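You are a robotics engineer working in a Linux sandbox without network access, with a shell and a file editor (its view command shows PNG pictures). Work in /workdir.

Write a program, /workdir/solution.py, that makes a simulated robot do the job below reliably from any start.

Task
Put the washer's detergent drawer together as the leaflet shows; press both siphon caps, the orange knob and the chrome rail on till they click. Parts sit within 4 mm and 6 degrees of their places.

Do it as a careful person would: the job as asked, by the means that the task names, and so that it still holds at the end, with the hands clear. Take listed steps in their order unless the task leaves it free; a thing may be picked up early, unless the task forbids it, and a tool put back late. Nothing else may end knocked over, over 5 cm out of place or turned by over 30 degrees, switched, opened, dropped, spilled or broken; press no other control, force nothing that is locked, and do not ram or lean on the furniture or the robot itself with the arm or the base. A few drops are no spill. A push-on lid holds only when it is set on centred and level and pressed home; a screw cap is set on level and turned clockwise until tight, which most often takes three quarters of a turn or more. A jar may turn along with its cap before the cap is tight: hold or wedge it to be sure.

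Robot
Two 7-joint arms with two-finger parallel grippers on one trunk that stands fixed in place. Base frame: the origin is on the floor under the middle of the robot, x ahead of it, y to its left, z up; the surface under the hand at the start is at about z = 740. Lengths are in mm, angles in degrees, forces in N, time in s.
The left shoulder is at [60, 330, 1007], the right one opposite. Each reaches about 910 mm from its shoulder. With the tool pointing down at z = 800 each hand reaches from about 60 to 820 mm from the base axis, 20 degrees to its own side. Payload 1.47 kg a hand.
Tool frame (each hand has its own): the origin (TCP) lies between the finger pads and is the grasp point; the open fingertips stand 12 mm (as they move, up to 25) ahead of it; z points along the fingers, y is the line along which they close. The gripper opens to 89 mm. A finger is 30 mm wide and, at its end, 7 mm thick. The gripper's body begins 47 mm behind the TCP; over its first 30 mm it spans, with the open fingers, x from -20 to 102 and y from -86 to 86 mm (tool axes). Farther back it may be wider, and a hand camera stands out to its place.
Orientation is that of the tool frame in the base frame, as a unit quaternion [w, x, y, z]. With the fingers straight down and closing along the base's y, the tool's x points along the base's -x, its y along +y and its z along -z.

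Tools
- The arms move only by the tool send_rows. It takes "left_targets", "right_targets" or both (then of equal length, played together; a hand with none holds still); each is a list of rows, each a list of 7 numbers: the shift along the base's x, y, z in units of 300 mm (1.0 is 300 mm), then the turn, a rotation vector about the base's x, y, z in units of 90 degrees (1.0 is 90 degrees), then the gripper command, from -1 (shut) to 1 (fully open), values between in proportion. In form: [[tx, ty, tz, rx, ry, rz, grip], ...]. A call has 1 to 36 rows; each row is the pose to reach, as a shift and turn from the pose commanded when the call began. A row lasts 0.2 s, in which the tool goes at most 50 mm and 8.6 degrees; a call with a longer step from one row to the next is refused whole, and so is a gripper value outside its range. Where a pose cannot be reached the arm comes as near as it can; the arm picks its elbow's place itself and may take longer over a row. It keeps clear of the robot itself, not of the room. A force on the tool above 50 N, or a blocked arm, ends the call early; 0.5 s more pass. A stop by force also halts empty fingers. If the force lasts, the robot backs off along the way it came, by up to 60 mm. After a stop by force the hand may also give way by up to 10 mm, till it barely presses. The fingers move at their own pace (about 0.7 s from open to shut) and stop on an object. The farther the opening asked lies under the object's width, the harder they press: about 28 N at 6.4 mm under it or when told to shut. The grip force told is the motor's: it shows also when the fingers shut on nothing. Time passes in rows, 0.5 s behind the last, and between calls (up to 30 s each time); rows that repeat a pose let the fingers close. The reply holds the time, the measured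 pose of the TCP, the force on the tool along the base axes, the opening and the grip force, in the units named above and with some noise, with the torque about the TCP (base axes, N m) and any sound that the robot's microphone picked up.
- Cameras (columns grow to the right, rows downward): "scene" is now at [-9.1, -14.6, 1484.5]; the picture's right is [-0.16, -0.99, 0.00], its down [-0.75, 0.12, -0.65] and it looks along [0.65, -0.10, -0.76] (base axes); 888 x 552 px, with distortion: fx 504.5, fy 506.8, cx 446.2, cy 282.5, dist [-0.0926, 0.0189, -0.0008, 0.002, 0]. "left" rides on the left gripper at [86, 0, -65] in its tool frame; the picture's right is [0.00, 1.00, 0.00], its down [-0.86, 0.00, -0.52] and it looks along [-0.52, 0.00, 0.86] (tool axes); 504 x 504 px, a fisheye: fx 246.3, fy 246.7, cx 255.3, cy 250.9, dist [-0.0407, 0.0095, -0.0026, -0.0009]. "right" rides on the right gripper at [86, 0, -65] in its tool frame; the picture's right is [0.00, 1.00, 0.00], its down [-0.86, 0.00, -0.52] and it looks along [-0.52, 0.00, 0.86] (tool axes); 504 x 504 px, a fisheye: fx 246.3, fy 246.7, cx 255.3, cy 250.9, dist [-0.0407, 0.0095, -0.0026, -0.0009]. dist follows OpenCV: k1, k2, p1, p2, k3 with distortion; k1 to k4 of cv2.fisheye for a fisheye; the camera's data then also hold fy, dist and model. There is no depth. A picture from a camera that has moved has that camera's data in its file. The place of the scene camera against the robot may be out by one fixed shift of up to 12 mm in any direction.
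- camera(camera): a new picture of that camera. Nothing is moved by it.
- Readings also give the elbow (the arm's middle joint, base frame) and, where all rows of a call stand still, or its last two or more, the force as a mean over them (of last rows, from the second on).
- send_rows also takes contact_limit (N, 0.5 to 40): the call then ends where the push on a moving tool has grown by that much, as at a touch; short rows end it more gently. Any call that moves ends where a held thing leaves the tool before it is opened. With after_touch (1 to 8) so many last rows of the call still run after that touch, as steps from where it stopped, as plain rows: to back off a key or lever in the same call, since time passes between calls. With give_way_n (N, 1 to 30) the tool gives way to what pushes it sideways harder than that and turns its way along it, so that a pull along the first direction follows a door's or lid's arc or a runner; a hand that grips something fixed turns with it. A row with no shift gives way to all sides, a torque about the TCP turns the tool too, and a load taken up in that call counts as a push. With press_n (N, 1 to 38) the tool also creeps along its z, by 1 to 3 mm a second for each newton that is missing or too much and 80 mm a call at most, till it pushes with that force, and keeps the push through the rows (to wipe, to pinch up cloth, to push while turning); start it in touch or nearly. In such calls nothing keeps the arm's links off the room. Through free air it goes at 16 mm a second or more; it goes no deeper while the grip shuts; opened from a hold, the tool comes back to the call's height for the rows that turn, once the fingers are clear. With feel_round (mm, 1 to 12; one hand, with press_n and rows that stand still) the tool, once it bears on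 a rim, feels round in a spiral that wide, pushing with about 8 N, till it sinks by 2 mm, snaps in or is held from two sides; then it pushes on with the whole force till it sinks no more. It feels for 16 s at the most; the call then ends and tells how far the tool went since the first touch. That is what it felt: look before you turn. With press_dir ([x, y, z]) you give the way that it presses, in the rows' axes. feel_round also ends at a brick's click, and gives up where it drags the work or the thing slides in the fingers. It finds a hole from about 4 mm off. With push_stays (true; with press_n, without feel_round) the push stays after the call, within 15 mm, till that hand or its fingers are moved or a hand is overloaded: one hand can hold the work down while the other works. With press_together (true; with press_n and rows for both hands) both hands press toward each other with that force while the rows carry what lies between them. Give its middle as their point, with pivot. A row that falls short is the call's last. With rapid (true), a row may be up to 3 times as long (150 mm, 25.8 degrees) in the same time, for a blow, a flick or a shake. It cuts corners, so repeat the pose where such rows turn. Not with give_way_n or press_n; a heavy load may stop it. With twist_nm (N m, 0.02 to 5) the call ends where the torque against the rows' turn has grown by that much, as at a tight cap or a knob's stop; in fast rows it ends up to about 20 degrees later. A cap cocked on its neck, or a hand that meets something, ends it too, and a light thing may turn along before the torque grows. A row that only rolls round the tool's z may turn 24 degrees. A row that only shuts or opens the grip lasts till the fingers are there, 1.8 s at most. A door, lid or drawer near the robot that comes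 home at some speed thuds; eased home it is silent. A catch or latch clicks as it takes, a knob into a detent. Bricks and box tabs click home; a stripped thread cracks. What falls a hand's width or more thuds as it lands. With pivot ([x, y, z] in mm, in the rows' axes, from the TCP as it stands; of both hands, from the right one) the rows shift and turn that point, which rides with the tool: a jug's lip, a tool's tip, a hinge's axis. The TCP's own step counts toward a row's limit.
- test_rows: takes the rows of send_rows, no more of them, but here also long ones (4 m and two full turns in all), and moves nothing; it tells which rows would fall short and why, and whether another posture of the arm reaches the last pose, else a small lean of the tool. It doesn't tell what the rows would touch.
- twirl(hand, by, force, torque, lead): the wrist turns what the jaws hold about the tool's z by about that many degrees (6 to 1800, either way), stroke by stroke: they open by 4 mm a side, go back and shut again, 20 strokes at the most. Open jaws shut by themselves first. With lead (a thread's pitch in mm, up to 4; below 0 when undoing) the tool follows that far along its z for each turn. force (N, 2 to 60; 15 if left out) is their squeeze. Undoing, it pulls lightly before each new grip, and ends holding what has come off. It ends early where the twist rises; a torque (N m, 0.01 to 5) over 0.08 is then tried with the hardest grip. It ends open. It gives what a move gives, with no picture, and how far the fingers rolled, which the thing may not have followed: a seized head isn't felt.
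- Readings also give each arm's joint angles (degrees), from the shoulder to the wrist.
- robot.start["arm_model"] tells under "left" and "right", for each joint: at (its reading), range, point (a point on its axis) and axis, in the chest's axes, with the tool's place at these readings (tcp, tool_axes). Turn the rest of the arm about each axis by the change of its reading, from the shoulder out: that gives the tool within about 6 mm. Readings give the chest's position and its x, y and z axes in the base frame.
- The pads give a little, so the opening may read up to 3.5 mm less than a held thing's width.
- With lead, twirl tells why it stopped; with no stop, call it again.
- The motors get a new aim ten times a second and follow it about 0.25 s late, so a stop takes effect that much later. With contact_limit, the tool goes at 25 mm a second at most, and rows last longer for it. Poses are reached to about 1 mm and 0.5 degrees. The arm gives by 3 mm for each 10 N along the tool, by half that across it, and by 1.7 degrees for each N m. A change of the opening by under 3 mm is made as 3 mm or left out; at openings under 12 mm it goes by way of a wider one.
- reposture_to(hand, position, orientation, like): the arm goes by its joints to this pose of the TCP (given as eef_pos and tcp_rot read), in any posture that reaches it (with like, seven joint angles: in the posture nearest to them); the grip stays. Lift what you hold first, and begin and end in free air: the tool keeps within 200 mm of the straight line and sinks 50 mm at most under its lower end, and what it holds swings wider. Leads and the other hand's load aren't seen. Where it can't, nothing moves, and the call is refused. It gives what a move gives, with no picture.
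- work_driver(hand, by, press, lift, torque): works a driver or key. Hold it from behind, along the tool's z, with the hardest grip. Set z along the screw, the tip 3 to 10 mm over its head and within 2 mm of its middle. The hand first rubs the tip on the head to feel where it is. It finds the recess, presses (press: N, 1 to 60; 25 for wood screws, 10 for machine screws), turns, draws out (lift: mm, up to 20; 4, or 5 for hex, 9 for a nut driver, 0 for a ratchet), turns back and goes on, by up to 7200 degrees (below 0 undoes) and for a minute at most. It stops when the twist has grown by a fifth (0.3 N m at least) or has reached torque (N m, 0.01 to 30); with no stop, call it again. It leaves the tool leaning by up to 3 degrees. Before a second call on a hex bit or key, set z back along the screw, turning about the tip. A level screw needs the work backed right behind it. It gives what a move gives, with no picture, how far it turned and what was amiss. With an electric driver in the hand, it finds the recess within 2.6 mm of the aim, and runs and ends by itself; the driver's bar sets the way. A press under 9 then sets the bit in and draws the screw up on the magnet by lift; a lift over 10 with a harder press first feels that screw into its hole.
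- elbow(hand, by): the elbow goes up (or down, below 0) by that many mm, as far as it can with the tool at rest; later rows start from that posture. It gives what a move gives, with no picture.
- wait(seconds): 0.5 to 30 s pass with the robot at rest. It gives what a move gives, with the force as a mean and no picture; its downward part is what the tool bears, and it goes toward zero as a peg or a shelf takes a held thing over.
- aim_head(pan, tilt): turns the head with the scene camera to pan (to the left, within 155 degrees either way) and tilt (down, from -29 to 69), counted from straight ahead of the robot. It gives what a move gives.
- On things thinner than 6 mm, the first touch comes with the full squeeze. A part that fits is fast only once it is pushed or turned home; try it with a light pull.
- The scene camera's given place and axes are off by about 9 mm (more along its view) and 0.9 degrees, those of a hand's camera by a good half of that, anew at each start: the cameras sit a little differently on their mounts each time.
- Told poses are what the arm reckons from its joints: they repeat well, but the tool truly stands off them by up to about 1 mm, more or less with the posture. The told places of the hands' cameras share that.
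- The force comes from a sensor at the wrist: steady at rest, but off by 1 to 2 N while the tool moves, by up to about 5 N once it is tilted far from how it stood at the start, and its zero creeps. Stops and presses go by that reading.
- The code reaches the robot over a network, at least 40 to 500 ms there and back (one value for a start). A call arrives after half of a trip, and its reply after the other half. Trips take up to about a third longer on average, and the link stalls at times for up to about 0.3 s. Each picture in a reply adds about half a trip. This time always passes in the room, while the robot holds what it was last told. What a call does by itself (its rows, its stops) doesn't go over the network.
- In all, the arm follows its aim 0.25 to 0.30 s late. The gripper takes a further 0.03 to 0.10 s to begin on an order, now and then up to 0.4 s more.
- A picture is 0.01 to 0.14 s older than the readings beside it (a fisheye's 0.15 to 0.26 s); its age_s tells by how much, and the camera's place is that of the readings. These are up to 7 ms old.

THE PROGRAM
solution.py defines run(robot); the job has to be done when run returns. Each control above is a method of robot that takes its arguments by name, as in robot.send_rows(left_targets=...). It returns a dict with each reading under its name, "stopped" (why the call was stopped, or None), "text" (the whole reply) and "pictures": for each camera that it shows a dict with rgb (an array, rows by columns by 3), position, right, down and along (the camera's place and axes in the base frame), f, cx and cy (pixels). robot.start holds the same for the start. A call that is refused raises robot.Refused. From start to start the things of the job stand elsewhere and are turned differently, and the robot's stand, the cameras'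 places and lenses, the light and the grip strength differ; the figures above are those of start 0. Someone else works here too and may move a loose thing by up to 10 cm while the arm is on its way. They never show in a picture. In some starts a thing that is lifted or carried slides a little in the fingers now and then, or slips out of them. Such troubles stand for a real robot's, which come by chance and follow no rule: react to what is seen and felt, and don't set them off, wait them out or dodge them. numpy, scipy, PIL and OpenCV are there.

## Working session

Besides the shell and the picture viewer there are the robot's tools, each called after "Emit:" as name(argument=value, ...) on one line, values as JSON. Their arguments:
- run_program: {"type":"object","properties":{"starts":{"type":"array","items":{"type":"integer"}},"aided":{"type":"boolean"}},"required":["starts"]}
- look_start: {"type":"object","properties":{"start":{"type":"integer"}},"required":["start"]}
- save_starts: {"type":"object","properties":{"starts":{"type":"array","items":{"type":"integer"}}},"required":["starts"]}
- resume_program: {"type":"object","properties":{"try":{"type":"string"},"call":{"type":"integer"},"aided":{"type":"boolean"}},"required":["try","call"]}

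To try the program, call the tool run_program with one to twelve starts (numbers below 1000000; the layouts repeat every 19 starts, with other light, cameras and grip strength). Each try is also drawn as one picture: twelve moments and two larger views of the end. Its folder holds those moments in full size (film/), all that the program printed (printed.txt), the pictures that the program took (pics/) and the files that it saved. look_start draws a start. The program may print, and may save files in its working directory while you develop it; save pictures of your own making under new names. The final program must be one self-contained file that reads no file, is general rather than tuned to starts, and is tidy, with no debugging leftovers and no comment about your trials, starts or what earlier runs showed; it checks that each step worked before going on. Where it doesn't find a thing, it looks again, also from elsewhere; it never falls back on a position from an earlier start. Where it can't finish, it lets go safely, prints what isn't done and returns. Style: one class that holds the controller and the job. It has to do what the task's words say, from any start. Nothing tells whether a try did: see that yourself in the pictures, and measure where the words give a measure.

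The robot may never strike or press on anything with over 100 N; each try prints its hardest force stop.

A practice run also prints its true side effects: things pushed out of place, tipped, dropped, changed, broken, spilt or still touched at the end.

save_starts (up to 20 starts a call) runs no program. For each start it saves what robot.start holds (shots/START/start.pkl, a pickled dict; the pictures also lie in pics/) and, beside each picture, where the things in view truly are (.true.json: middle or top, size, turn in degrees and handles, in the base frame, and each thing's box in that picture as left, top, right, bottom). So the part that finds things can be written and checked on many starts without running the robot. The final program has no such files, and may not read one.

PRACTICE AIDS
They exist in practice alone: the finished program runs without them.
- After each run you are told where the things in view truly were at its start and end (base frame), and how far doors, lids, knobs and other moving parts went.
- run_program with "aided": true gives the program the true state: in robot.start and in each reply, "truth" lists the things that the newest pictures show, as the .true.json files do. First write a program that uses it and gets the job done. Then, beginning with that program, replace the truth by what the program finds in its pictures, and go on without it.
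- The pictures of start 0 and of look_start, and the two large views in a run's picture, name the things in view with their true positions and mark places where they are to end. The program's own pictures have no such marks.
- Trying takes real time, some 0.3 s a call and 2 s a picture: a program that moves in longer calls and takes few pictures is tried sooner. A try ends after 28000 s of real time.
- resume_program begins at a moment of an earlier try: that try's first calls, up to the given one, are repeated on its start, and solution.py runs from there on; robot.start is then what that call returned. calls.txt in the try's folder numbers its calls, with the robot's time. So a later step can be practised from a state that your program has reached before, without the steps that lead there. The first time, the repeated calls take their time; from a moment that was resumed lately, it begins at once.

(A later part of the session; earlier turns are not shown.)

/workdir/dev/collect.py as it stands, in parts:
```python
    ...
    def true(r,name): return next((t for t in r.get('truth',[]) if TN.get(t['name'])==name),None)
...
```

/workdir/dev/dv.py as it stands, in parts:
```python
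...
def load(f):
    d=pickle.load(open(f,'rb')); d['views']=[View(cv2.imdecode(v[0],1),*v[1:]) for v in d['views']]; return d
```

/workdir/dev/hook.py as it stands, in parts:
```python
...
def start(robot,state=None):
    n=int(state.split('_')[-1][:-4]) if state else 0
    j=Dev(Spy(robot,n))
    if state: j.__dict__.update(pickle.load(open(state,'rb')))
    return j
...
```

```bash
cd /workdir; diff src/4_job.py dev/4_job_with_tip.py | head -220; cat dev/hook.py; cat dev/tipk.py
```

```text
9d8
< OFF_ACROSS, OFF_ALONG = (0, 10, -10), (0, -12, 12, -24, 24)  # how far a camera may be off, across and along its view
221,223c220,222
<         spread, lifts = ((12, 12, 12, 1, 1, 5), OFF_ALONG) if name == "shell" else ((10, 10, 1, 0.3, 0.3, 5), (0,))
<         found = first_sure(best_fit(fit(name, guess, [view], spread) for guess in outline_guesses(
<             name, level(0, 0, self.table + lift), view, centre[:2], half, 3)) for lift in lifts)
---
>         spread = (12, 12, 12, 1, 1, 5) if name == "shell" else (10, 10, 1, 0.3, 0.3, 5)
>         guesses = outline_guesses(name, level(0, 0, self.table), view, centre[:2], half, 3)
>         found = best_fit(fit(name, guess, [view], spread) for guess in guesses)
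300c299
<         side = min(HANDS, key=lambda side: length(self.middle(f"{side} tray") - centre))
---
>         side = "left" if centre[1] > 0 else "right"
302,303c301,303
<         found = self.find_large(tray, view, self.at[tray][:3, 3], (80, 80))
<         if found.score > 0.7:
---
>         found = best_fit(fit(tray, self.at[tray] @ level(0, 0, 0, turn), [view], (15, 15, 0.3, 0.2, 0.2, 5),
>                              reaches=(25, 12, 6, 3, 2)) for turn in (0, 90))
>         if found.score > 0.5:
375a376,377
>         if self.can_tip():
>             self.tip_out(name)
478,480c480,482
<         steps = sorted(product(OFF_ACROSS, OFF_ACROSS, OFF_ALONG), key=length)
<         singles = [first_sure(fit("shell", shifted(self.at["shell"], view.pose[:3, :3] @ step), [view],
<                                   (15, 15, 15, 2, 2, 5), reaches=(16, 8, 5, 3, 2)) for step in steps) for view in views]
---
>         guesses = [shifted(self.at["shell"], step) for step in product((0, 9, -9), repeat=3)]
>         singles = [first_sure(fit("shell", guess, [view], (15, 15, 15, 2, 2, 5), reaches=(16, 8, 5, 3, 2))
>                               for guess in guesses) for view in views]
580a583,605
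>     def can_tip(self):
>         return all(PARTS[name].snaps for name in self.fitted)
> 
>     def tip_out(self, name):
>         """Tips the shell over the bare table beside its place, so that the part rolls out of its channel."""
>         hand, spot = "right", self.bench + (-20, -310, 0)
>         tipped = [frame(spot, tool_axes(-90, -pitch)) for pitch in (0, 90, 105, 115, 128)]
>         tipped = [shifted(pose, Z * max(self.table + 20 - moved(pose, gripper(0).corners)[:, 2].min(), 150))
>                   for pose in tipped]
>         self.park(OTHER[hand])
>         self.straighten(hand)
>         self.travel(hand, self.tips_at(CROSS_WALL + Z * 45), gap=24)
>         with self.shell_in_hand(hand, CROSS_WALL) as tool:
>             self.at[name] = shifted(resting(name, PARTS[name].rest), spot + (60, 50, 0))
>             self.missed.clear()
>             way = [shifted(tool, Z * 35), shifted(tool, Z * 95), tipped[0]]
>             try:
>                 for pose in way + tipped[1:]:
>                     self.move(hand, pose, pace=CARRY)
>             finally:
>                 for pose in reversed(way):
>                     self.move(hand, pose, pace=CARRY)
> 
583a609,612
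>         sunk = (np.abs(moved(inverse(self.at["shell"]), self.middle(name))) < (80, 100, 50)).all()
>         if sunk and self.can_tip() and (self.missed or not grasp):
>             self.tip_out(name)
>             raise Setback(f"the {name} had to be tipped out of the shell")
"dev wrapper: logs calls, keeps overlays of fits, saves the state at checkpoints, can force drops"
from dv import *
import main,time,traceback,os
LOG=[]
_fit=main.fit
def fit_logged(name,guess,views,*a,**k):
    f=_fit(name,guess,views,*a,**k); LOG.append((name,views,f)); del LOG[:-30]; return f
main.fit=fit_logged
class Spy:
    def __init__(s,r,n=0): s.r=r; s.n=n; s.Refused=r.Refused; s.start=r.start; s.t=r.start['time']
    def __getattr__(s,k):
        def call(**kw):
            out=getattr(s.r,k)(**kw); s.n+=1; s.t=out.get('time',s.t)
            txt=' | '.join(l for l in out['text'].split('\n') if l and not l.startswith(('time','left_','right_','chest','head pan','left joints','right joints','stops so far')))
            if k!='camera' and txt and ('changed by as much' not in txt[:160] or 'heard' in txt): print(f'  [{s.n} t={s.t}]',txt[:22] if 'changed by as much' in txt else txt[:200]+str(out.get('left_joint angles') if 'left_targets' in kw else out.get('right_joint angles'))*('reach' in txt))
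            return out
        return call
def dump(f,d):
    d=dict(d); d['views']=[tuple(v._replace(rgb=cv2.imencode('.png',v.rgb)[1])) for v in d['views']]; pickle.dump(d,open(f,'wb'))
def r1(a): return np.round(np.asarray(a,float),1)
class Dev(DrawerAssembly):
    sh=(); wanted=None; now=None; drops=(); drop_rows=(2,9); rng=np.random.default_rng()
    def save(s,tag):
        pickle.dump({k:v for k,v in s.__dict__.items() if k not in('robot','reading')},open(f'state_{s.robot.n}.pkl','wb')); print(f'== {tag}: call {s.robot.n} t={s.robot.t} real={time.time()-T0:.0f} cpu={time.process_time():.0f}')
    def crops(s,name,views,f,tag,size=220):
        out=[]
        for v,m in zip(views,f.matches):
            im=draw(v,name,f.pose,m,size=size); cv2.putText(im,f'{s.robot.n} {tag} {f.score:.2f}',(2,12),0,.4,(0,255,255),1); out.append(cv2.copyMakeBorder(im,0,max(0,size-im.shape[0]),0,max(0,size-im.shape[1]),0))
        return out
    def examine(s,name,spot):
        del LOG[:]; ok=super().examine(name,spot); L=[l for l in LOG if l[0]==name and len(l[1])>1]
        print(f'  {s.robot.n} examine',name,r1(spot),ok,[round(float(l[2].score),2) for l in L][-8:],ok and f'{r1(s.middle(name))} x{r1(s.at[name][:3,0])} z{r1(s.at[name][:3,2])}')
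        if L:
            l=min(L,key=lambda l:length(l[2].pose-s.at[name]) if ok else -l[2].score); CROPS.extend(s.crops(name,l[1],l[2],'exam')); dump(f'exam_{s.robot.n}.pkl',dict(views=l[1],name=name,spot=spot,at=dict(s.at),fitted=list(s.fitted),table=s.table))
        return ok
    def choose_grasp(s,name,hands):
        t=time.process_time(); g=super().choose_grasp(name,hands)
        if g and len(hands)>1: print(f'  {s.robot.n} grasp',name,g.hand,g.then,round(g.cost),r1(posture(g.tool)),g.width,g.opening,f'cpu {time.process_time()-t:.1f}')
        return g
    drags=()
    def take(s,name):
        if name in s.drags and name in s.fallen: s.drags=[n for n in s.drags if n!=name]; s.drag(name); raise Setback('forced drag')
        super().take(name)
    def drag(s,name):
        a=s.middle(name); super().drag(name); print(f'  {s.robot.n} drag',name,r1(a),r1(s.middle(name)-a),[r1(s.reading[f'{h}_force']) for h in HANDS])
    def hand_over(s,g):
        print(f'  {s.robot.n} hand_over',g.then,g.width,g.opening); super().hand_over(g)
    def put_down(s):
        if s.held: print(f'  {s.robot.n} put_down',s.held.name)
        super().put_down()
    def observe(s,view,centre,wanted):
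        s.wanted=wanted; return super().observe(view,centre,wanted)
    def locate(s,name,view,centre):
        f=super().locate(name,view,centre)
        if name==s.wanted:
            print(f'  {s.robot.n} locate',name,round(f.score,2),None if f.pose is None else f'{r1(moved(f.pose,SHAPES[name].centre))} x{bearing(f.pose[:3,0]):.0f} z{bearing(f.pose[:3,2]):.0f} tilt{angle_between(f.pose[:3,2],Z):.0f}')
            if f.pose is not None and (f.score<.7 or name in s.fallen): CROPS.extend(s.crops(name,[view],f,'loc'))
        return f
    def find_large(s,name,*a):
        f=super().find_large(name,*a); ('tray' not in name or s.bench is None) and print(f'  {s.robot.n} large',name,round(f.score,2),r1(f.pose[:3,3]),round(bearing(f.pose[:3,0]))); return f
    def refit_shell(s,views,covers=()):
        b=s.at['shell']
        try: super().refit_shell(views,covers)
        finally: s.sh=(round(float(LOG[-1][2].score),2),r1((s.at['shell']-b)[:2,3]))
        if len(views)==1 and (s.sh[0]<.7 or length(s.sh[1])>2): print(f'  {s.robot.n} refit',*s.sh)
    def find_in_hand(s,views):
        n=s.held.name; b=s.held.pose; del LOG[:]
        dump(f'meas_{s.robot.n}.pkl',dict(views=views,held=tuple(s.held),tool=s.tool(s.held.hand),at=dict(s.at),fitted=list(s.fitted)))
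        try: return super().find_in_hand(views)
        finally:
            f=min([l[2] for l in LOG if l[0]==n],key=lambda f:length(f.pose-s.held_pose()) if s.held else -f.score); CROPS.extend(s.crops(n,views,f,'hand'))
            d=inverse(s.seat(n))@f.pose
            print(f'  {s.robot.n} hand {n} {f.score:.2f} shell',*s.sh,'off',r1(d[:3,3]),r1(spin_vector(d)),'slid',r1((s.held.pose-b)[:3,3]) if s.held else None)
    def align(s,hand,views):
        super().align(hand,views); print('  cal',hand,show(s.mount[hand]),show(s.at['shell']))
    def inspect(s):
        del LOG[:]; s.save('inspect')
        try: super().inspect()
        finally:
            for n,views,f in LOG:
                if n in PARTS and len(views)==2:
                    d=inverse(s.seat(n))@f.pose; print(f'  inspect {n} {f.score:.2f}',r1(d[:3,3]),r1(spin_vector(d))); CROPS.extend(s.crops(n,views,f,'insp'))
    def close_on(s,hand,name,tool,held,width):
        try: super().close_on(hand,name,tool,held,width)
        finally: print(f'  {s.robot.n} close',name,hand,r1(posture(tool)),width,s.gap(hand),*(['short',r1((inverse(s.tool(hand))@tool)[:3,3])] if not s.holding(hand) else []))
    def release(s,margin):
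        if margin<10: d=inverse(s.seat(s.held.name))@s.held_pose(); print(f'  {s.robot.n} release',r1(d[:3,3]))
        super().release(margin)
    def touch(s,hand,shift,force,pace=2):
        t=super().touch(hand,shift,force,pace)
        if force==12 and s.held: print(f'  {s.robot.n} down',t,r1((inverse(s.seat(s.held.name))@s.held_pose())[:3,3]))
        elif s.opening[hand]==0 and not s.held: print(f'  {s.robot.n} touch',force,t,round(s.tool(hand)[2,3]-fingertip(0)-s.table,1),r1(s.reading[f'{hand}_force']))
        return t
    def send(s,hand,poses,**o):
        if s.holding(hand) and s.held.name in s.drops and length((poses[-1]-s.tool(hand))[:2,3])>100:
            s.drops=list(s.drops); s.drops.remove(s.held.name); k=min(int(s.rng.integers(*s.drop_rows)),len(poses)-2); start=s.tool(hand)
            rows=[np.r_[(p-start)[:3,3]/300,spin_vector(p@inverse(start))/90,2*(s.opening[hand] if i<k-2 else min(89,s.held.width+8))/OPEN-1].tolist() for i,p in enumerate(poses[:k+1])]
            s.reading=s.robot.send_rows(**{f'{hand}_targets':rows}); print('  forced drop at row',k,r1(s.tool(hand)[:3,3]))
            poses=[s.tool(hand)]*3; o={}
        super().send(hand,poses,**o)
    late=(); aimed=False
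    def put_in(s):
        hand,name=s.held[:2]
        if name in s.late:
            s.late=list(s.late); s.late.remove(name); s.park(OTHER[hand]); s.rise(hand)
            goal=s.above(hand,s.over_seat(PARTS[name].entry)); left=s.rng.uniform(0,90)
            if s.aimed: left=0; goal=shifted(goal,(moved(s.at['shell'],(s.rng.choice([52,52,3,-50]),s.rng.uniform(15,85),0))-s.seat(name)[:3,3])*[1,1,0])
            poses=path(hand,s.tool(hand),goal,CARRY)
            k=max(7,min(i for i,p in enumerate(poses) if length((p-goal)[:2,3])<=left+.1)); s.move(hand,poses[k-7]); start=s.tool(hand); poses=poses[k-6:k+1]
            rows=[np.r_[(p-start)[:3,3]/300,spin_vector(p@inverse(start))/90,2*(s.opening[hand] if i<4 else min(89,s.held.width+8))/OPEN-1].tolist() for i,p in enumerate(poses)]
            s.reading=s.robot.send_rows(**{f'{hand}_targets':rows}); print('  forced drop, left',round(left),r1(s.tool(hand)[:3,3]))
            s.send(hand,[s.tool(hand)]*3)
        super().put_in()
    def fit_part(s,name):
        if s.now!=name: s.now=name; s.save(name)
        return super().fit_part(name)
CROPS=[]; T0=time.time()
def finish():
    for k in range(0,len(CROPS),40): sheet(f'fits{k//40}.png',[CROPS[i:i+8] for i in range(k,min(k+40,len(CROPS)),8)])
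def start(robot,state=None):
    n=int(state.split('_')[-1][:-4]) if state else 0
    j=Dev(Spy(robot,n))
    if state: j.__dict__.update(pickle.load(open(state,'rb')))
    return j
def go(robot,parts=None,drops=(),state=None):
    j=start(robot,state); j.drops=drops; real=sys.stdout; sys.stdout=open('log.txt','w',buffering=1)
    try:
        if parts is None: j.run()
        else:
            if not state: j.persist(j.look_around); j.persist(j.set_up)
            for n in parts:
                try: j.persist(j.fit_part,n)
                except Setback as e:
                    print('FAILED',n,e)
                    if j.held: j.put_down()
                    break
            j.stand_back()
    except Exception: traceback.print_exc(file=sys.stdout)
    finish(); print(f'end t={j.robot.t} real={time.time()-T0:.0f} cpu={time.process_time():.0f}'); sys.stdout.close(); sys.stdout=real
    print(*[l.strip()[:110] for l in open('log.txt') if re.search('Setback|Error|Not done|together|FAILED',l)][-8:],sep='\n')
from fake import *
st=pickle.load(open('/workdir/shots/0/start.pkl','rb'))
for bx,by in ((300,0),(330,-25),(380,10),(440,0),(440,20)):
    bot=Bot(st); j=Fake(bot); bot.job=j; j.hits=set(); j.world={}
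    for h in HANDS: j.reset_arm(h)
    j.bench=np.array([bx,by,740.]); j.at={'left tray':level(bx+260,250,740),'right tray':level(bx+260,-290,740)}; j.set_shell(level(*j.bench))
    mv=j.move; rows=[]
    def move(h,g,*a,**k):
        mv(h,g,*a,**k); rows.append((posture(j.tool(h)).round().tolist(),bot.q[h].round().tolist(),kin2.fk(h,bot.q[h])[2:]))
    j.move=move
    try: j.tip_out('blue cap')
    except Setback as e: print('SETBACK',e)
    print(bx,by,'min J6',round(bot.min6),'margin',round(bot.marg),bot.wm[2])
    if bx in (300,440) and not by:
        for r in rows[3:]: print('  ',*r[:2])
```

```bash
cd /workdir; cat src/3_hand.py
```

```text
# ---------------------------------------------------------------- the hands

HANDS = ("left", "right")
SIDE = {"left": 1, "right": -1}
OTHER = {"left": "right", "right": "left"}
SHOULDER = {hand: np.array([60, 330 * SIDE[hand], 1007]) for hand in HANDS}
PARKED = {hand: np.array([420.0, 380 * SIDE[hand], 1000]) for hand in HANDS}
OPEN = 89.0
REACH = 642.0  # from the shoulder to the wrist
TWIST = 125.0  # the wrist's turn to either side
HOVER = 55.0  # from here the last look is taken before a grasp
# How far the fingers may lean in a grasp, and how far toward one edge of their pads they then take the part.
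LEANS = ((0, 0), (12, 1.5), (-12, -1.5), (24, 3), (-24, -3), (0, 6), (0, -6))
DEPTHS = (9, 6, 3, 1.5)  # how far the fingertips may go past the middle of a grip
DOWN = np.diag([1.0, -1.0, -1.0])
CAMERA = frame((86, 0, -65), spin(Y * -31.2) @ spin(Z * 90))


def tool_axes(heading=0.0, pitch=0.0, roll=0.0):
    """Fingers down with the camera toward the heading; pitch leans them toward the camera's side."""
    return spin(Z * heading) @ spin(X * roll) @ spin(Y * -pitch) @ DOWN


def looking_at(point, distance, heading=0.0, pitch=0.0):
    """The tool pose that has the point in the middle of the hand's picture."""
    axes = tool_axes(heading, pitch)
    return frame(point - axes @ moved(CAMERA, Z * distance), axes)


def fingertip(gap):
    """How far the fingers end ahead of the TCP at this opening."""
    return np.interp(gap, (0, 12, 26, 46, 70, 89), (24.3, 25.2, 25.0, 23.3, 18.6, 12.2))


def gripper_solids(gap):
    tip, inner = fingertip(gap), gap / 2
    finger = [box((-15, 15), (inner, inner + 7), (tip - 11, tip)),
              box((-15, 15), (inner, inner + 12.5), (tip - 40, tip - 11)),
              np.vstack([box((-13, 13), (inner, inner + 14), (tip - 40,)), box((-13, 13), (6, 45), (-50, -95)),
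                         box((-13, 13), (inner + 44,), (tip - 68, tip - 77))])]
    return finger + [solid * [1, -1, 1] for solid in finger] + [box((-27, 27), (-50, 50), (-200, -46))]


@cache
def gripper(gap):
    return shape(*gripper_solids(gap), box((62, 104), (-16, 16), (-90, -47)), box((-45, 62), (-45, 45), (-280, -100)),
                 spacing=4)


def stretch(hand, pose):
    """The least distance from the shoulder at which the wrist can stand for this tool pose."""
    x, y, z = moved(inverse(pose), SHOULDER[hand])
    return np.hypot(np.hypot(x, y) - 76, z + 247)


def overlooking(hand, point, distance, heading=0.0, pitches=(31, 20, 40, 10, 0, 50)):
    """The first of these views of the point for which the arm is neither stretched nor folded."""
    poses = [looking_at(point, distance, heading, pitch) for pitch in pitches]
    return min(poses, key=lambda pose: max(abs(stretch(hand, pose) - 460), 160))


def inward(hand, pose):
    return unit((SHOULDER[hand] - pose[:3, 3]) * [1, 1, 0])


def posture(pose, ahead=0.0):
    """Place, heading and lean of the tool, with the heading within half a turn of ahead."""
    upright = pose[:3, :3] @ DOWN
    heading = 2 * bearing(Rotation.from_matrix(upright).as_quat()[[3, 2]])
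    return np.r_[pose[:3, 3], ahead + wrap(heading - ahead), spin_vector(upright @ spin(Z * -heading))[:2]]


def path(hand, start, end, pace):
    """Poses at most pace mm apart that set off and arrive gently and spare the wrist its dead zone."""
    ahead = bearing((start + end)[:3, 3] / 2 - SHOULDER[hand])
    first, last = posture(start, ahead), posture(end, ahead)
    change = last - first
    rows = max(length(change[:3]) / pace, length(change[3:]) / 7.5)
    count = int(rows) + (3 if rows > 1 and pace > 10 else 1)
    from_ends = np.minimum(np.arange(count) + 1, count - np.arange(count))
    speeds = np.minimum(from_ends / 2.5, 1) if pace > 10 else np.ones(count)
    steps = first + np.outer(np.cumsum(speeds) / speeds.sum(), change)
    return [frame(step[:3], spin([*step[4:], 0]) @ spin(Z * step[3]) @ DOWN) for step in steps]


# ---------------------------------------------------------------- the parts, in the order of the leaflet

# side: that of its tray and of the hand it is meant for. supplied: how it is turned there, resting by the turn rest.
# seat: its place in the shell. entry: the height at which its underside hangs clear of the shell.
# early: how far above its seat it may be let go. top: where it is pressed.
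# grips: (cost, middle, closing direction, width); those from the side or from below leave its top to the other hand.
Part = namedtuple("Part", "side supplied rest seat entry early top snaps grips from_side from_below", defaults=((), ()))
Grasp = namedtuple("Grasp", "cost hand tool width held then opening", defaults=(0,))
Hold = namedtuple("Hold", "hand name pose width")


def cap(x):
    stem = [(0, (0, 0, 13), Y, 19)]
    return Part("left", None, Y * 86, (x, 60, 12), 56, 12, (0, 0, 54.3), True,
                [(0, (0, 0, 44), Y, 26), (30, (0, 0, 27), Z, 54)], stem, stem)


def plate(x, y, width):
    return Part("left", -90, X * 0, (x, y, 4), 57, 16, (0, 0, 62), False,
                [(0, (0, 0, 53), Y, 12), (12, (0, 0, 56), X, 26), (30, (0, 0, 36), X, width), (30, (0, 0, 31), Z, 61)],
                [(0, (0, 0, 31), X, width), *[(20, (edge * (width / 2 - 6), 0, 22), Y, 3.5) for edge in (1, -1)]],
                [(0, (0, 0, 10), X, width)])


INSERT_BASE = [(0, (0, 0, 16), Y, 60), (0, (0, 0, 16), X, 46)]
PARTS = {
    "blue cap": cap(3.2),
    "pink cap": cap(52.6),
    "gate": plate(-49.5, -5, 53),
    "divider": plate(52.7, 12, 47.5),
    "insert": Part("right", -90, X * 0, (52.7, -65, 4), 57, 16, (0, 29, 58), False,
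                   [(0, (0, 0, 54), Y, 60), (5, (0, 0, 54), X, 46), (30, (0, 0, 29), Z, 58)], INSERT_BASE, INSERT_BASE),
    "cover": Part("right", 0, X * 0, (3.2, -53, 42), 58, 2, (0, 0, 25), False,
                  [(0, (0, 0, 19), Y, 30), (5, (0, 0, 19), X, 14)], (), [(0, (0, 0, 9), X, 48)]),
    "knob": Part("left", None, X * 0, (-49.5, 76.5, 50), 65, 2, (0, 0, 16.3), True,
                 [(0, (0, 0, 10), unit(Y - X), 24), (30, (0, 0, 8), Z, 16)],
                 [(0, (0, 0, -10), unit(Y - X), 24)], [(0, (0, 0, 3.5), unit(Y - X), 24)]),
    "panel": Part("right", -90, X * 0, (0, -116.4, 4), 56, 16, (0, 0, 77), False,
                  [(0, (0, 0, 63), Y, 13.5)], [(0, (end * 68, 0, 34.5), Z, 69) for end in (1, -1)]),
    "rail": Part("right", -90, X * 0, (0, -116, 74), 88, 0, (0, 0, 15), True,
                 [(0, (0, 0, 8), Y, 22), *[(30, (end * 36, 0, 8), Y, 22) for end in (1, -1)]],
                 [(0, (end * 36, 0, 7), Z, 14.5) for end in (1, -1)],
                 [(0, (end * 36, 0, 6), Y, 22) for end in (1, -1)]),
}


def resting(name, turn):
    """The part turned so, with its middle over the origin and its lowest point on the level plane."""
    model, pose = SHAPES[name], frame(axes=spin(turn))
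    pose = shifted(pose, -moved(pose, model.centre))
    return shifted(pose, -Z * moved(pose, model.corners)[:, 2].min())


def symmetries(name):
    """The turns about its own axis that leave the part as it is."""
    return range(0, 360, 20 if name in ROUND else 360 if name == "panel" else 180)


def equivalents(name, pose):
    """The poses that the part may be taken to have, each with a cost: it is best kept the way round it came."""
    part, turns = PARTS[name], symmetries(name)
    if name in ROUND and abs(pose[2, 2]) < 0.8:
        turns = [bearing(pose[2, :2]) - bearing(part.grips[0][2]) + turn for turn in (90, -90)]
    poses = [pose @ level(0, 0, 0, turn) for turn in turns]
    keep = len(turns) == 2 and pose[2, 2] > 0.8
    return [(100 * (keep and abs(wrap(bearing(pose[:3, 0]) - part.supplied)) > 90), pose) for pose in poses]


def placeable(held):
    """Whether the wrist can hold a part upright over the shell, given its pose in the tool frame."""
    return held[2, 2] < -0.68 and abs(posture(inverse(held))[3]) < 100


def grasps(name, hand, pose, now):
    """Every way of taking the part that the arm reaches, with its cost from the tool's present pose."""
    part, found = PARTS[name], []
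    low_grips = () if pose[2, 2] > 0.75 else part.from_side if pose[2, 2] > -0.7 else part.from_below
    grips = [(False, *grip) for grip in part.grips] + [(True, *grip) for grip in low_grips]
    rolls = (0, 3, -3, 6, -6, 9, -9) + ((20, -20) if name in ROUND and low_grips else ())
    for (toll, pose), (low, cost, middle, closing, width), side in product(equivalents(name, pose), grips, (1, -1)):
        middle, across = moved(pose, middle), side * pose[:3, :3] @ closing
        slant = np.degrees(np.arcsin(np.clip(across[2], -1, 1)))
        heading = bearing(across) + 90
        turn = abs(wrap(heading - bearing(middle - SHOULDER[hand])))
        if abs(slant) > 35 or turn > TWIST or SIDE[hand] * middle[1] < -140:
            continue
        for (pitch, edgewise), roll in product(LEANS, rolls):
            axes = tool_axes(heading, pitch, roll - slant)
            tool = frame(middle + axes @ (edgewise, 0, -fingertip(width)), axes)
            near, far = sorted(stretch(hand, tool @ frame(Z * -back)) for back in (0, HOVER))
            if far > REACH:
                continue
            held = inverse(tool) @ nudged(pose, np.r_[0, 0, 0, turn_onto(across, axes[:, 1])], middle)
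            effort = toll + cost + 4 * abs(edgewise) + 5 * min(abs(roll), 10) + 0.05 * turn + 0.5 * max(200 - near, 0)
            effort += 0.05 * length(spin_vector(tool @ inverse(now))) - 0.2 * SIDE[hand] * middle[1]
            options = [(effort + 400, "put down")]
            if low and held[2, 2] > -0.4:
                options.append((effort + 200, "hand over"))
            if placeable(held):
                facing, *lean = posture(inverse(held))[3:]
                options.append((effort + 0.1 * abs(facing) + 0.7 * length(lean), "put in"))
            found += [Grasp(total - 3 * depth, hand, tool @ frame(Z * depth), width, shifted(held, Z * -depth), then)
                      for (total, then), depth in product(options, DEPTHS)]
    return found


def apart(tool, gap, other_gap):
    """How far two grippers stay apart, the first at that pose in the frame of the other."""
    first, other = gripper(round(gap)), gripper(round(other_gap))
    return min(clearance(moved(tool, first.points), other.planes).min(),
               clearance(moved(inverse(tool), other.points), first.planes).min())


def meeting_axes(giver, tool):
    """The giver's axes at which both hands lean alike toward each other; tool is the taker's, in the giver's frame."""
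    lean = angle_between(Z, tool[:3, 2]) / 2 * SIDE[giver]
    aims = [tool_axes(roll=-lean)[:, 2], tool_axes(roll=lean)[:, 2], X]
    return Rotation.align_vectors(aims, [Z, tool[:3, 2], X], weights=(1, 1, 0.1))[0].as_matrix()


def takings(giver, name, held):
    """Every way for the other hand to take a held part by its top; the tool poses are in the giver's frame."""
    found = []
    for turn, (cost, middle, closing, width), side in product(symmetries(name), PARTS[name].grips, (1, -1)):
        if closing[2] == 0 and held[2, 2] > -0.4:
            heading = wrap(bearing(side * closing) - 90)
            grip = frame(middle + Z * fingertip(width), tool_axes(heading))
            tool = held @ level(0, 0, 0, turn) @ grip
            axes = meeting_axes(giver, tool)
            twists = [abs(posture(frame(axes=own))[3]) for own in (axes, axes @ tool[:3, :3])]
            if max(twists) < 110:
                effort = cost + 0.1 * sum(twists) + 0.1 * abs(heading)
                found += [Grasp(effort + toll - 3 * depth, OTHER[giver], tool @ frame(Z * depth), width,
                                inverse(grip @ frame(Z * depth)), then)
                          for (toll, then), depth in product(((0, "put in"), (200, "put down")), DEPTHS)]
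    return found
```

```bash
cd /workdir; ls runs | grep -E '^0(28|29|30)'; cat runs/030_start6/printed.txt | tail -20; grep -n -B6 -A6 -i 'leant' runs/030_start6/log.txt | cut -c1-260 | head -60; ls runs/030_start6 runs/030_start6/film; cat dev/kin2.py; python3 -c "
import pickle
s=pickle.load(open('shots/0/start.pkl','rb'))
for j in s['arm_model']['right']['joints'] if 'joints' in s['arm_model']['right'] else s['arm_model']['right']: print(j)
"
```

```text
028_start0
028_start1
028_start2
028_start3
029_start4
029_start5
029_start6
029_start7
030_start4
030_start5
030_start6
030_start7
Setback: stopped in row 5 (right hand): the force on the tool passed its limit at 70 N (the readings are from 
Setback: the gate slipped out of the fingers.
Setback: stopped in row 5 (right hand): the force on the tool passed its limit at 61 N (the readings are from 
Setback: stopped in row 5 (right hand): the arm was blocked; the commanded pose is now the measured one.
Setback: stopped in row 5 (right hand): the arm was blocked; the commanded pose is now the measured one.
Setback: stopped in row 5 (right hand): the force on the tool passed its limit at 70 N (the readings are from 
Setback: stopped in row 5 (right hand): the force on the tool passed its limit at 73 N (the readings are from 
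FAILED gate
56-  193 close pink cap right [543.7 -45.5 885.4  10.1  51.9   7. ] 26 25.5
57-  forced drop, left 0 [259.8  41.2 896.6]
58-Setback: the pink cap slipped out of the fingers.
59-  204 large shell 0.87 [310.7   0.5 740.4] 0
60-  219 examine pink cap [312.9  21.3 770.4] True [0.78, 0.77, 0.78, 0.76, 0.18, 0.22, 0.77, 0.77] [309.2  24.4 756.8] x[-0.  -0.1 -1. ] z[ 0.4 -0.9  0.1]
61-  219 tip_out pink cap
62:  [233 t=485.3] the right upper arm leant on something, up to 54 N | hardest press of base, trunk or arm so far: 53 N | stopped in row 5 (right hand): the force on the tool passed its limit at 61 N (the readings are 
63-  [234 t=490.0] hardest press of base, trunk or arm so far: 53 N
64-  [235 t=494.4] hardest press of base, trunk or arm so far: 53 N
65-  [236 t=496.3] hardest press of base, trunk or arm so far: 53 N
66-  237 touch 4 True 32.0 [-0.3 -0.5 -2.7]
67-  [238 t=500.5] hardest press of base, trunk or arm so far: 53 N
68-Setback: stopped in row 5 (right hand): the force on the tool passed its limit at 61 N (the readings are from after the stop); the commanded pose is now the measured one.
--
95-  [269 t=567.1] hardest press of base, trunk or arm so far: 53 N
96-  [270 t=569.2] hardest press of base, trunk or arm so far: 53 N
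97-  [271 t=573.7] hardest press of base, trunk or arm so far: 53 N
98-  [272 t=577.6] hardest press of base, trunk or arm so far: 53 N
99-  [273 t=579.4] hardest press of base, trunk or arm so far: 53 N
100-  [274 t=581.3] hardest press of base, trunk or arm so far: 53 N
101:  [275 t=583.4] the right upper arm leant on something, up to 61 N | hardest press of base, trunk or arm so far: 60 N | stopped in row 5 (right hand): the force on the tool passed its limit at 67 N (the readings are 
102-  [276 t=588.0] hardest press of base, trunk or arm so far: 60 N
103-  [277 t=592.5] hardest press of base, trunk or arm so far: 60 N
104-  [278 t=594.3] hardest press of base, trunk or arm so far: 60 N
105-  279 touch 4 True 41.4 [ 0.1 -0.2 -3.2]
106-  [280 t=597.9] hardest press of base, trunk or arm so far: 60 N
107-Setback: stopped in row 5 (right hand): the force on the tool passed its limit at 67 N (the readings are from after the stop); the commanded pose is now the measured one.
--
138-  [319 t=676.0] hardest press of base, trunk or arm so far: 60 N
139-  [320 t=678.0] hardest press of base, trunk or arm so far: 60 N
140-  [321 t=682.5] hardest press of base, trunk or arm so far: 60 N
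141-  [322 t=686.4] hardest press of base, trunk or arm so far: 60 N
142-  [323 t=688.3] hardest press of base, trunk or arm so far: 60 N
143-  [324 t=690.2] hardest press of base, trunk or arm so far: 60 N
144:  [325 t=692.7] the right upper arm leant on something, up to 63 N | heard: thud | hardest press of base, trunk or arm so far: 62 N | stopped in row 5 (right hand): the force on the tool passed its limit at 70 N (the
145-  [326 t=697.3] hardest press of base, trunk or arm so far: 62 N
146-  [327 t=702.0] hardest press of base, trunk or arm so far: 62 N
147-  [328 t=704.0] hardest press of base, trunk or arm so far: 62 N
148-  329 touch 4 True 37.2 [-0.3 -0.4 -1.9]
149-  [330 t=708.0] hardest press of base, trunk or arm so far: 62 N
150-Setback: stopped in row 5 (right hand): the force on the tool passed its limit at 70 N (the readings are from after the stop); the commanded pose is now the measured one.
--
264-  [463 t=944.0] hardest press of base, trunk or arm so far: 62 N
265-  [464 t=946.1] hardest press of base, trunk or arm so far: 62 N
266-  [465 t=950.5] hardest press of base, trunk or arm so far: 62 N
267-  [466 t=954.5] hardest press of base, trunk or arm so far: 62 N
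268-  [467 t=956.3] hardest press of base, trunk or arm so far: 62 N
269-  [468 t=958.2] hardest press of base, trunk or arm so far: 62 N
270:  [469 t=960.8] the right upper arm leant on something, up to 53 N | hardest press of base, trunk or arm so far: 62 N | stopped in row 5 (right hand): the force on the tool passed its limit at 61 N (the readings are 
271-  [470 t=965.4] hardest press of base, trunk or arm so far: 62 N
272-  [471 t=969.9] hardest press of base, trunk or arm so far: 62 N
273-  [472 t=971.9] hardest press of base, trunk or arm so far: 62 N
274-  473 touch 4 True 31.5 [-0.3 -0.6 -1.8]
275-  [474 t=976.0] hardest press of base, trunk or arm so far: 62 N
276-Setback: stopped in row 5 (right hand): the force on the tool passed its limit at 61 N (the readings are from after the stop); the commanded pose is now the measured one.
--
317-  [533 t=1071.6] hardest press of base, trunk or arm so far: 62 N
318-  [534 t=1073.5] hardest press of base, trunk or arm so far: 62 N
319-  [535 t=1077.9] hardest press of base, trunk or arm so far: 62 N
320-  [536 t=1081.6] hardest press of base, trunk or arm so far: 62 N
runs/030_start6:
calls.txt
exam_173.pkl
exam_219.pkl
exam_261.pkl
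exam_311.pkl
exam_354.pkl
exam_99.pkl
film
film.png
fits0.png
fits1.png
log.txt
meas_114.pkl
meas_117.pkl
meas_128.pkl
meas_131.pkl
meas_187.pkl
meas_190.pkl
meas_366.pkl
meas_369.pkl
meas_379.pkl
meas_382.pkl
meas_58.pkl
meas_61.pkl
pics
printed.txt
solution.py
state_142.pkl
state_393.pkl
state_44.pkl

runs/030_start6/film:
00_0s.png
01_47s.png
02_86s.png
03_143s.png
04_234s.png
05_365s.png
06_507s.png
07_697s.png
08_864s.png
09_1065s.png
10_1246s.png
11_1489s.png
import numpy as np
LO=np.array([-175,-116,-175,-3,-175,-95,-175.]); HI=np.array([175,118,175,181,175,178,175.])
UP=np.array([52.5,0,293.]); FORE=np.array([-77.5,0,342.5]); HAND=np.array([-76,0,247.]); FLIP=np.diag([-1.,-1,1])
def rz(a):
    a=np.asarray(a,float);c,s=np.cos(a),np.sin(a);o=np.zeros_like(a)
    return np.stack([c,-s,o,s,c,o,o,o,o+1],-1).reshape(a.shape+(3,3))
def ry(a):
    a=np.asarray(a,float);c,s=np.cos(a),np.sin(a);o=np.zeros_like(a)
    return np.stack([c,o,s,o,o+1,o,-s,o,c],-1).reshape(a.shape+(3,3))
def shoulder(h): return np.array([60,330. if h=='left' else -330.,1007])
def sign(h): return np.array([-1,1,-1,1,-1,1,-1.]) if h=='left' else np.ones(7)
def fk(h,q):
    q=np.radians(np.asarray(q,float)*sign(h)); R=rz(q[...,0])@ry(q[...,1])@rz(q[...,2]); e=shoulder(h)+R@UP
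    R=R@ry(q[...,3]); w=e+R@FORE; R=R@rz(q[...,4])@ry(q[...,5]); p=w+R@HAND
    return p,R@rz(q[...,6])@FLIP,e,w
def ik(h,p,R,step=2):
    q7=np.radians(np.arange(-174,175,step)); R6=R@FLIP@rz(-q7); d=p-R6@HAND-shoulder(h)
    a,b=np.linalg.norm(UP),np.linalg.norm(FORE)
    with np.errstate(invalid='ignore'):
        q4=np.arccos(((d*d).sum(1)-a*a-b*b)/(2*a*b))+np.arctan2(UP[0],UP[2])-np.arctan2(FORE[0],FORE[2])
        d4=ry(-q4)@UP+FORE; d6=np.einsum('nji,nj->ni',R6,d); out=[]
        for s in (1,-1):
            q6=-np.arctan2(d6[:,0],d6[:,2])+s*np.arccos(d4[:,2]/np.hypot(d6[:,0],d6[:,2]))
            v=np.einsum('nij,nj->ni',ry(q6),d6); q5=np.arctan2(d4[:,1],d4[:,0])-np.arctan2(v[:,1],v[:,0])
            M=R6@ry(-q6)@rz(-q5)@ry(-q4)
            for t in (1,-1):
                out.append(np.stack([np.arctan2(t*M[:,1,2],t*M[:,0,2]),t*np.arccos(M[:,2,2]),np.arctan2(t*M[:,2,1],-t*M[:,2,0]),q4,q5,q6,q7],1))
    q=(np.degrees(np.vstack(out))*sign(h)+180)%360-180
    q=q[~np.isnan(q).any(1)]
    return q[((q>LO)&(q<HI)).all(1)]
def margin(q): return np.minimum(q-LO,HI-q).min(-1)
def best(h,p,R,near=None):
    q=ik(h,p,R)
    if not len(q): return None
    _,_,e,w=fk(h,q); side=1 if h=='left' else -1
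    c=-np.minimum(margin(q),45)+np.maximum(0,1150-e[:,2])*.2+np.maximum(0,250-side*e[:,1])*.2+np.maximum(0,40-q[:,3])
    c+=0.05*np.abs(q[:,[0,2,4]]).sum(1)
    if near is not None: c+=.05*np.abs(q-near).sum(1)
    return q[np.argmin(c)]
at
range
point
axis
slides
tcp
tool_axes
```

```bash
cd /workdir; cat dev/fake.py; cat dev/ksim.py | head -40; cat dev/pics.py; python3 -c "
import json,glob
for f in sorted(glob.glob('shots/6/pics/*scene.true.json'))[:1]:
    d=json.load(open(f))
    for t in (d if isinstance(d,list) else d.get('things',d)): print(str(t)[:230])
"
```

```text
"kinematics-only run of the whole job"
from ksim import *
import main,io,contextlib,time
class Refused(Exception): pass
class Bot:
    Refused=Refused
    def __init__(s,st):
        s.q={h:np.array(st[f'{h}_joint angles'],float) for h in HANDS}; s.gap={h:89. for h in HANDS}; s.t=0; s.log=[]; s.start=s.read(); s.job=None; s.min6=180; s.marg=180
    def read(s,text=''):
        r=dict(text=text,stopped=None,time=s.t)
        for h in HANDS:
            P=FK(h,s.q[h]); r[f'{h}_eef_pos']=P[:3,3]; r[f'{h}_tcp_rot']=np.roll(Rotation.from_matrix(P[:3,:3]).as_quat(),1); r[f'{h}_finger_gap']=s.gap[h]; r[f'{h}_joint angles']=s.q[h]
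        return r
    def send_rows(s,contact_limit=None,press_n=None,**k):
        (key,rows),=k.items(); h=key.split('_')[0]; A=FK(h,s.q[h]); last=A; j=s.job
        if len(rows)>36: raise Refused('too many rows')
        s.t+=.2*len(rows)+.9
        s.gap[h]=j.held.width if j.holding(h) and j.opening[h]<j.held.width else j.opening[h]
        for r in rows:
            P=frame(A[:3,3]+np.array(r[:3])*300,spin(np.array(r[3:6])*90)@A[:3,:3]); d=(P-last)[:3,3]; w=spin_vector(P@inverse(last))
            if length(d)>50.01 or length(w)>8.61: raise Refused(f'long step {length(d):.0f} {length(w):.1f}')
            n=1+int(max(length(d)/20,length(w)/4))
            for i in range(n): s.q[h]=step(h,s.q[h],nudged(last,np.r_[d,w]*(i+1)/n,last[:3,3]),it=2 if i==n-1 else 1)
            last=P; Q=FK(h,s.q[h]); q=s.q[h]
            if j.bench is not None:
                if q[5]<s.min6: s.min6=q[5]; s.w6=(h,where(),posture(Q).round())
                if kin2.margin(q)<s.marg: s.marg=kin2.margin(q); s.wm=(h,where(),q.round(),posture(Q).round())
            if length((Q-P)[:3,3])>3 or length(spin_vector(Q@inverse(P)))>2:
                print('   short',h,where(),q.round(),posture(P).round()); return s.read('out of reach')
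            if not contact_limit and len(rows)>2: j.check(h,Q)
        return s.read()
    def reposture_to(s,hand,position,orientation,like):
        R=Rotation.from_quat(np.roll(orientation,-1)).as_matrix(); qs=kin2.ik(hand,np.array(position),R); q=qs[np.argmin(length(qs-like,axis=1))]
        s.q[hand]=step(hand,q,frame(position,R)); s.t+=4; return s.read()
def where():
    f=sys._getframe(); n=[]
    while f:
        if f.f_code.co_filename.endswith('main.py'): n.append(f.f_code.co_name)
        f=f.f_back
    return '<'.join(x for x in n if x not in('send','move','persist','run','assemble','fit_part'))
class Fake(DrawerAssembly):
    drops=(); hits=None
    def check(s,h,P):
        if s.bench is None or 'bring_shell' in (w:=where()) or 'tip_out' in w: return
        o=OTHER[h]; O=FK(o,s.robot.q[o])
        if length((O-P)[:3,3])<450:
            a,b=gripper(round(s.robot.gap[h])),gripper(round(s.robot.gap[o])); c=clearance(moved(inverse(O)@P,a.points),b.planes).min()
            if c<(1 if 'hand_over' in w else 15) and (w,'hands') not in s.hits: s.hits.add((w,'hands')); print('   hands near',w,round(c),h,posture(P).round(),posture(O).round())
        if P[2,3]>s.table+140: return
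        at,s.at=s.at,s.world
        for n in s.world:
            if not(s.held and s.held.name==n) and s.room(P,s.robot.gap[h],[n])<-1.5 and (w,n) not in s.hits: s.hits.add((w,n)); print('   gripper hits',n,w,round(s.room(P,s.robot.gap[h],[n])))
        s.at=at
    def picture(s,c): return None
    def look_around(s):
        for h in HANDS: s.reset_arm(h)
        s.at.update({n:s.world[n] for n in('shell','left tray','right tray')}); s.bench=s.bench0
    def find_shell(s,hand): s.travel(hand,overlooking(hand,moved(s.at['shell'],Z*50),230),gap=OPEN)
    def set_shell(s,p): super().set_shell(p); s.world['shell']=s.at['shell']
    def align(s,*a): pass
    def refit_shell(s,*a): pass
    def measure(s): pass
    def find_in_hand(s,v): return True
    def observe(s,view,centre,wanted):
        for n in PARTS:
            if n not in s.fitted and length((moved(s.world[n],SHAPES[n].centre)-centre)[:2])<200 and (n!='rail' or n==wanted) and (n not in s.fallen or n in s.at): s.at[n]=s.world[n]
        return wanted and .9*(length((moved(s.world[wanted],SHAPES[wanted].centre)-centre)[:2])<200)
    def sightings(s,name,view,centre):
        c=moved(s.world[name],SHAPES[name].centre); return [c] if length((c-centre)[:2])<200 else []
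    def patches(s,*a): return []
    def guesses(s,*a): return []
    def examine(s,name,spot):
        super().examine(name,spot); s.at[name]=s.world[name]; return True
    def touch(s,hand,shift,force,pace=2):
        w=sys._getframe(1).f_code.co_name; z=s.tool(hand)[2,3]; stop=None
        if w=='feel_table': stop=790+fingertip(0)-z
        if w=='shell_in_hand' and force==4: stop=-35
        if w in('put_down','let_go'): stop=s.table-moved(s.held_pose(),SHAPES[s.held.name].corners)[:,2].min()
        if w=='drag': stop=-10
        if w=='put_in': stop=(s.seat(s.held.name)-s.held_pose())[2,3]
        if w=='press': l=sys._getframe(1).f_locals; stop=l['home'][2,3]-z; s.clicked=True
        hit=stop is not None and stop>shift[2]
        super().touch(hand,Z*stop if hit else shift,force,pace); return hit
    def close_on(s,hand,name,tool,held,width):
        s.touch(hand,(tool-s.tool(hand))[:3,3],5,pace=4); s.opening[hand]=width-10; s.robot.gap[hand]=width; s.reading=s.robot.read(); s.held=Hold(hand,name,held,width); s.lifts+=1
        if VERB: print('  grasp',name,hand,'x',round(bearing((tool@held)[:3,0])),'up',(tool@held)[2,2].round(1),posture(tool).round(),width,s.robot.q[hand].round())
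    def drag(s,n):
        super().drag(n); print('  drag',(s.at[n]-s.world[n])[:3,3].round()); s.world[n]=s.at[n]
    def release(s,m):
        n=s.held.name; s.world[n]=s.held_pose()
        if m<10: s.world[n]=s.seat(n)
        elif 'cap' in n and abs(s.world[n][2,2])<.5: pass
        super().release(m)
    def put_in(s):
        n=s.held.name
        if n in s.drops:
            s.drops.remove(n); s.rise(s.held.hand); p=s.held_pose(); s.robot.gap[s.held.hand]=0; s.opening[s.held.hand]=0; s.held=None; s.fallen.add(n)
            turn=RESTS[n][s.rng.integers(len(RESTS[n]))]; t=s.rng.uniform(0,.8); c=s.origin[n][:3,3]*(1-t)+t*s.seat(n)[:3,3]
            s.world[n]=scatter(s,n,turn,lambda:c+s.rng.normal(0,50,3)); s.at[n]=s.world[n]
            print('  dropped',n,turn,moved(s.world[n],SHAPES[n].centre).round(),round(bearing(s.world[n][:3,0])),round(bearing(s.world[n][:3,2]))); raise Setback('drop')
        super().put_in()
    def calibrate(s,hand):
        with contextlib.suppress(AttributeError): super().calibrate(hand)
    def inspect(s):
        with contextlib.suppress(AttributeError): super().inspect()
RESTS={'blue cap':[Y*86]*4+[X*0,X*180],'gate':[X*85,X*-85,X*85,X*180,Y*90],'insert':[X*90,Y*90,X*90,Y*90,X*180,X*0],'knob':[X*0,X*180,X*90],'cover':[X*0,X*0,X*180],'panel':[X*90,X*-90,X*-80],'rail':[X*0,X*180,X*90]}
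RESTS['pink cap']=RESTS['blue cap']; RESTS['divider']=RESTS['gate']
def scatter(s,n,turn,spot):
    at,s.at=s.at,s.world
    while True:
        c=spot(); P=level(c[0],c[1],0,s.rng.uniform(0,360))@resting(n,turn); P=s.settled(n,P); pts=moved(P,SHAPES[n].points)
        if c[0]<s.bench0[0]-130: continue
        if all(clearance(moved(inverse(Q),pts+Z*.5),SHAPES[m].planes).min()>(0 if 'tray' in m else 2) for m,Q in s.world.items() if m!=n) and not(np.abs(moved(inverse(s.world['shell']),c)[:2])<(80,100)).all(): s.at=at; return P
main.ATTEMPTS=4; VERB=0; LIM6=7; LIMM=15
def trial(seed,drops=(),parts=None):
    lay=seed%19; st=pickle.load(open(f'/workdir/shots/{lay}/start.pkl','rb')); T=truth(lay); bot=Bot(st); j=Fake(bot); bot.job=j; j.hits=set(); j.lifts=0
    j.rng=np.random.default_rng(seed); W=j.world={}
    for side,ref,off in (('right','rail',(0,-15)),('left','knob',(-70,-50))):
        t=T.get(f'{side} tray'); W[f'{side} tray']=level(*t['centre'][:2],740,t['yaw']) if t else level(*T[ref]['centre'][:2],740,T[ref]['yaw'])@frame((off[0]*-1,off[1]*(1 if side=='right' else -1),0))
    W['shell']=level(*T['shell']['centre'][:2],740,T['shell']['yaw'])@frame((0,9,0))
    for n in PARTS:
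        if 'cap' not in n: W[n]=tpose(n,T[n]) if n in T else W['left tray']@frame((-70,-50,4))
    j.bench0=np.array([min(430,min(moved(W[f'{h} tray'],TRAY.corners)[:,0].min() for h in HANDS)-j.rng.uniform(125,170)),j.rng.uniform(-35,10),740])
    for n in PARTS:
        if 'cap' in n: W[n]=scatter(j,n,PARTS[n].rest,lambda:moved(W['left tray'],(j.rng.uniform(-100,100),j.rng.uniform(-95,45),0)))
    j.origin=dict(W); j.drops=list(drops); out=io.StringIO(); t0=time.time()
    if parts is not None:
        for n in PARTS:
            if n==parts[0]: break
            j.pre=getattr(j,'pre',[])+[n]
    with contextlib.redirect_stdout(out):
        if parts is None: j.run()
        else:
            j.look_around(); j.set_shell(level(*j.bench)); j.fitted=list(getattr(j,'pre',[])); j.set_shell(j.at['shell']); W.update({n:j.seat(n) for n in j.fitted})
            try:
                for n in parts: j.persist(j.fit_part,n)
            except Setback: print('FAILED')
    o=[l for l in out.getvalue().split('\n') if l and 'put together' not in l and 'Setback: drop' not in l]
    if VERB or bot.min6<LIM6: o.append(f'  J6 {bot.w6}')
    if VERB or bot.marg<LIMM: o.append(f'  margin {bot.wm}')
    print(f'{seed} bench {j.bench0[0]:.0f} t={bot.t:.0f} lifts {j.lifts} minJ6 {bot.min6:.0f} margin {bot.marg:.0f} cpu {time.time()-t0:.0f}',*list(dict.fromkeys(o))[:30 if VERB else 9],sep='\n ' if len(o)>1 else ' ',flush=True)
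if __name__=='__main__':
    a=sys.argv; VERB='-v' in a; a=[x for x in a if x!='-v']
    for seed in range(int(a[1]),int(a[2])):
        trial(seed,a[4].split(',') if len(a)>4 else (),a[3].split(',') if len(a)>3 and a[3]!='all' else None)
"model of the robot's local IK"
from dv import *
import kin2
def FK(h,q): p,R,_,_=kin2.fk(h,q); return frame(p,R)
def jac(h,q):
    Q=q+np.vstack([np.zeros(7),np.eye(7)*.01]); p,R,_,_=kin2.fk(h,Q)
    D=R[1:]@R[0].T
    w=np.stack([D[:,2,1]-D[:,1,2],D[:,0,2]-D[:,2,0],D[:,1,0]-D[:,0,1]],1)/2
    return np.c_[(p[1:]-p[0])/1000,w].T/np.radians(.01),p[0],R[0]
def step(h,q,P,W=np.ones(7),it=4,gain=0.,home=None):
    q=np.array(q,float)
    for k in range(it):
        J,p,R=jac(h,q); e=np.r_[(P[:3,3]-p)/1000,np.radians(spin_vector(P[:3,:3]@R.T))]
        Jw=J*W; inv=(Jw*W).T@np.linalg.inv(Jw@Jw.T+1e-5*np.eye(6)); d=inv@e
        if gain and k==0: d+=(np.eye(7)-inv@J)@np.radians(home-q)*gain
        q=np.clip(q+np.degrees(d*min(1,.3/(np.abs(d).max()+1e-9))),kin2.LO,kin2.HI)
    return q
"pics.py RUN t0 t1 [size] : contact sheet of the program's pictures between two robot times"
from dv import *
d=glob.glob('/workdir/runs/'+sys.argv[1]+'*')[0]; t0,t1=float(sys.argv[2]),float(sys.argv[3]); size=int(sys.argv[4]) if len(sys.argv)>4 else 380
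calls=[l.split() for l in open(d+'/calls.txt') if l[0].isdigit()]; times=[(int(c[0]),float(c[1])) for c in calls if c[3]=='camera']
fs=[f for f in sorted(glob.glob(d+'/pics/*.png'),key=lambda f:int(f.split('/')[-1].split('_')[0])) if not f.split('/')[-1].startswith('000')]
if len(fs)!=len(times): print('mismatch',len(fs),len(times),fs[:4],times[:4])
out=[]
for f,(n,t) in zip(fs,times):
    if t0<=t<=t1:
        im=cv2.imread(f); im=cv2.resize(im,(size,size),interpolation=cv2.INTER_AREA); cv2.putText(im,f'{f.split("/")[-1][:-4]} c{n} {t:.0f}s',(2,12),0,.45,(0,255,255),1); out.append(im)
k=1520//size; sheet('/tmp/m.png',[out[i:i+k] for i in range(0,len(out),k)]); print(len(out))
{'name': 'detergent drawer shell', 'centre': [576.0, -14.0, 769.0], 'size': [160.0, 218.0, 58.0], 'yaw': 82.0, 'tilt': 0, 'foot_top_z': [740.0, 798.0], 'box': [400, 247, 500, 354]}
{'name': 'liquid gate', 'centre': [661.0, 172.0, 775.0], 'size': [54.0, 12.0, 62.0], 'yaw': -90.0, 'tilt': 0, 'foot_top_z': [744.0, 806.0], 'box': [346, 245, 375, 269]}
{'name': 'drawer divider', 'centre': [661.0, 292.0, 775.0], 'size': [48.0, 12.0, 62.0], 'yaw': -90.0, 'tilt': 0, 'foot_top_z': [744.0, 806.0], 'box': [288, 245, 316, 269]}
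{'name': 'prewash insert', 'centre': [553.0, -207.0, 773.0], 'size': [46.0, 60.0, 58.0], 'yaw': -84.0, 'tilt': 0, 'foot_top_z': [744.0, 802.0], 'box': [541, 277, 577, 323]}
{'name': 'softener cover', 'centre': [568.0, -342.0, 756.0], 'size': [49.0, 92.0, 25.0], 'yaw': 6.0, 'tilt': 0, 'foot_top_z': [744.0, 769.0], 'box': [597, 288, 651, 312]}
{'name': 'drawer front panel', 'centre': [694.0, -262.0, 782.0], 'size': [190.0, 21.0, 77.0], 'yaw': -84.0, 'tilt': 0, 'foot_top_z': [744.0, 821.0], 'box': [539, 227, 624, 261]}
{'name': 'blue siphon cap', 'centre': [521.0, 204.0, 757.0], 'size': [26.0, 26.0, 54.0], 'yaw': 124.0, 'tilt': 90, 'foot_top_z': [744.0, 770.0], 'box': [320, 307, 351, 332]}
{'name': 'pink siphon cap', 'centre': [574.0, 250.0, 757.0], 'size': [26.0, 26.0, 54.0], 'yaw': 14.0, 'tilt': 90, 'foot_top_z': [744.0, 770.0], 'box': [309, 284, 324, 312]}
{'name': 'release knob', 'centre': [551.0, 302.0, 752.0], 'size': [24.0, 24.0, 16.0], 'yaw': -90.0, 'tilt': 0, 'foot_top_z': [744.0, 759.0], 'box': [280, 301, 295, 316]}
{'name': 'chrome grip rail', 'centre': [630.0, -269.0, 751.0], 'size': [110.0, 22.0, 15.0], 'yaw': -84.0, 'tilt': 0, 'foot_top_z': [744.0, 759.0], 'box': [552, 268, 609, 283]}
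{'name': 'drawer insert tray', 'centre': [601.0, 232.0, 749.0], 'size': [250.0, 240.0, 18.0], 'yaw': -90.0, 'tilt': 0, 'foot_top_z': [740.0, 758.0], 'box': [251, 245, 395, 343]}
```

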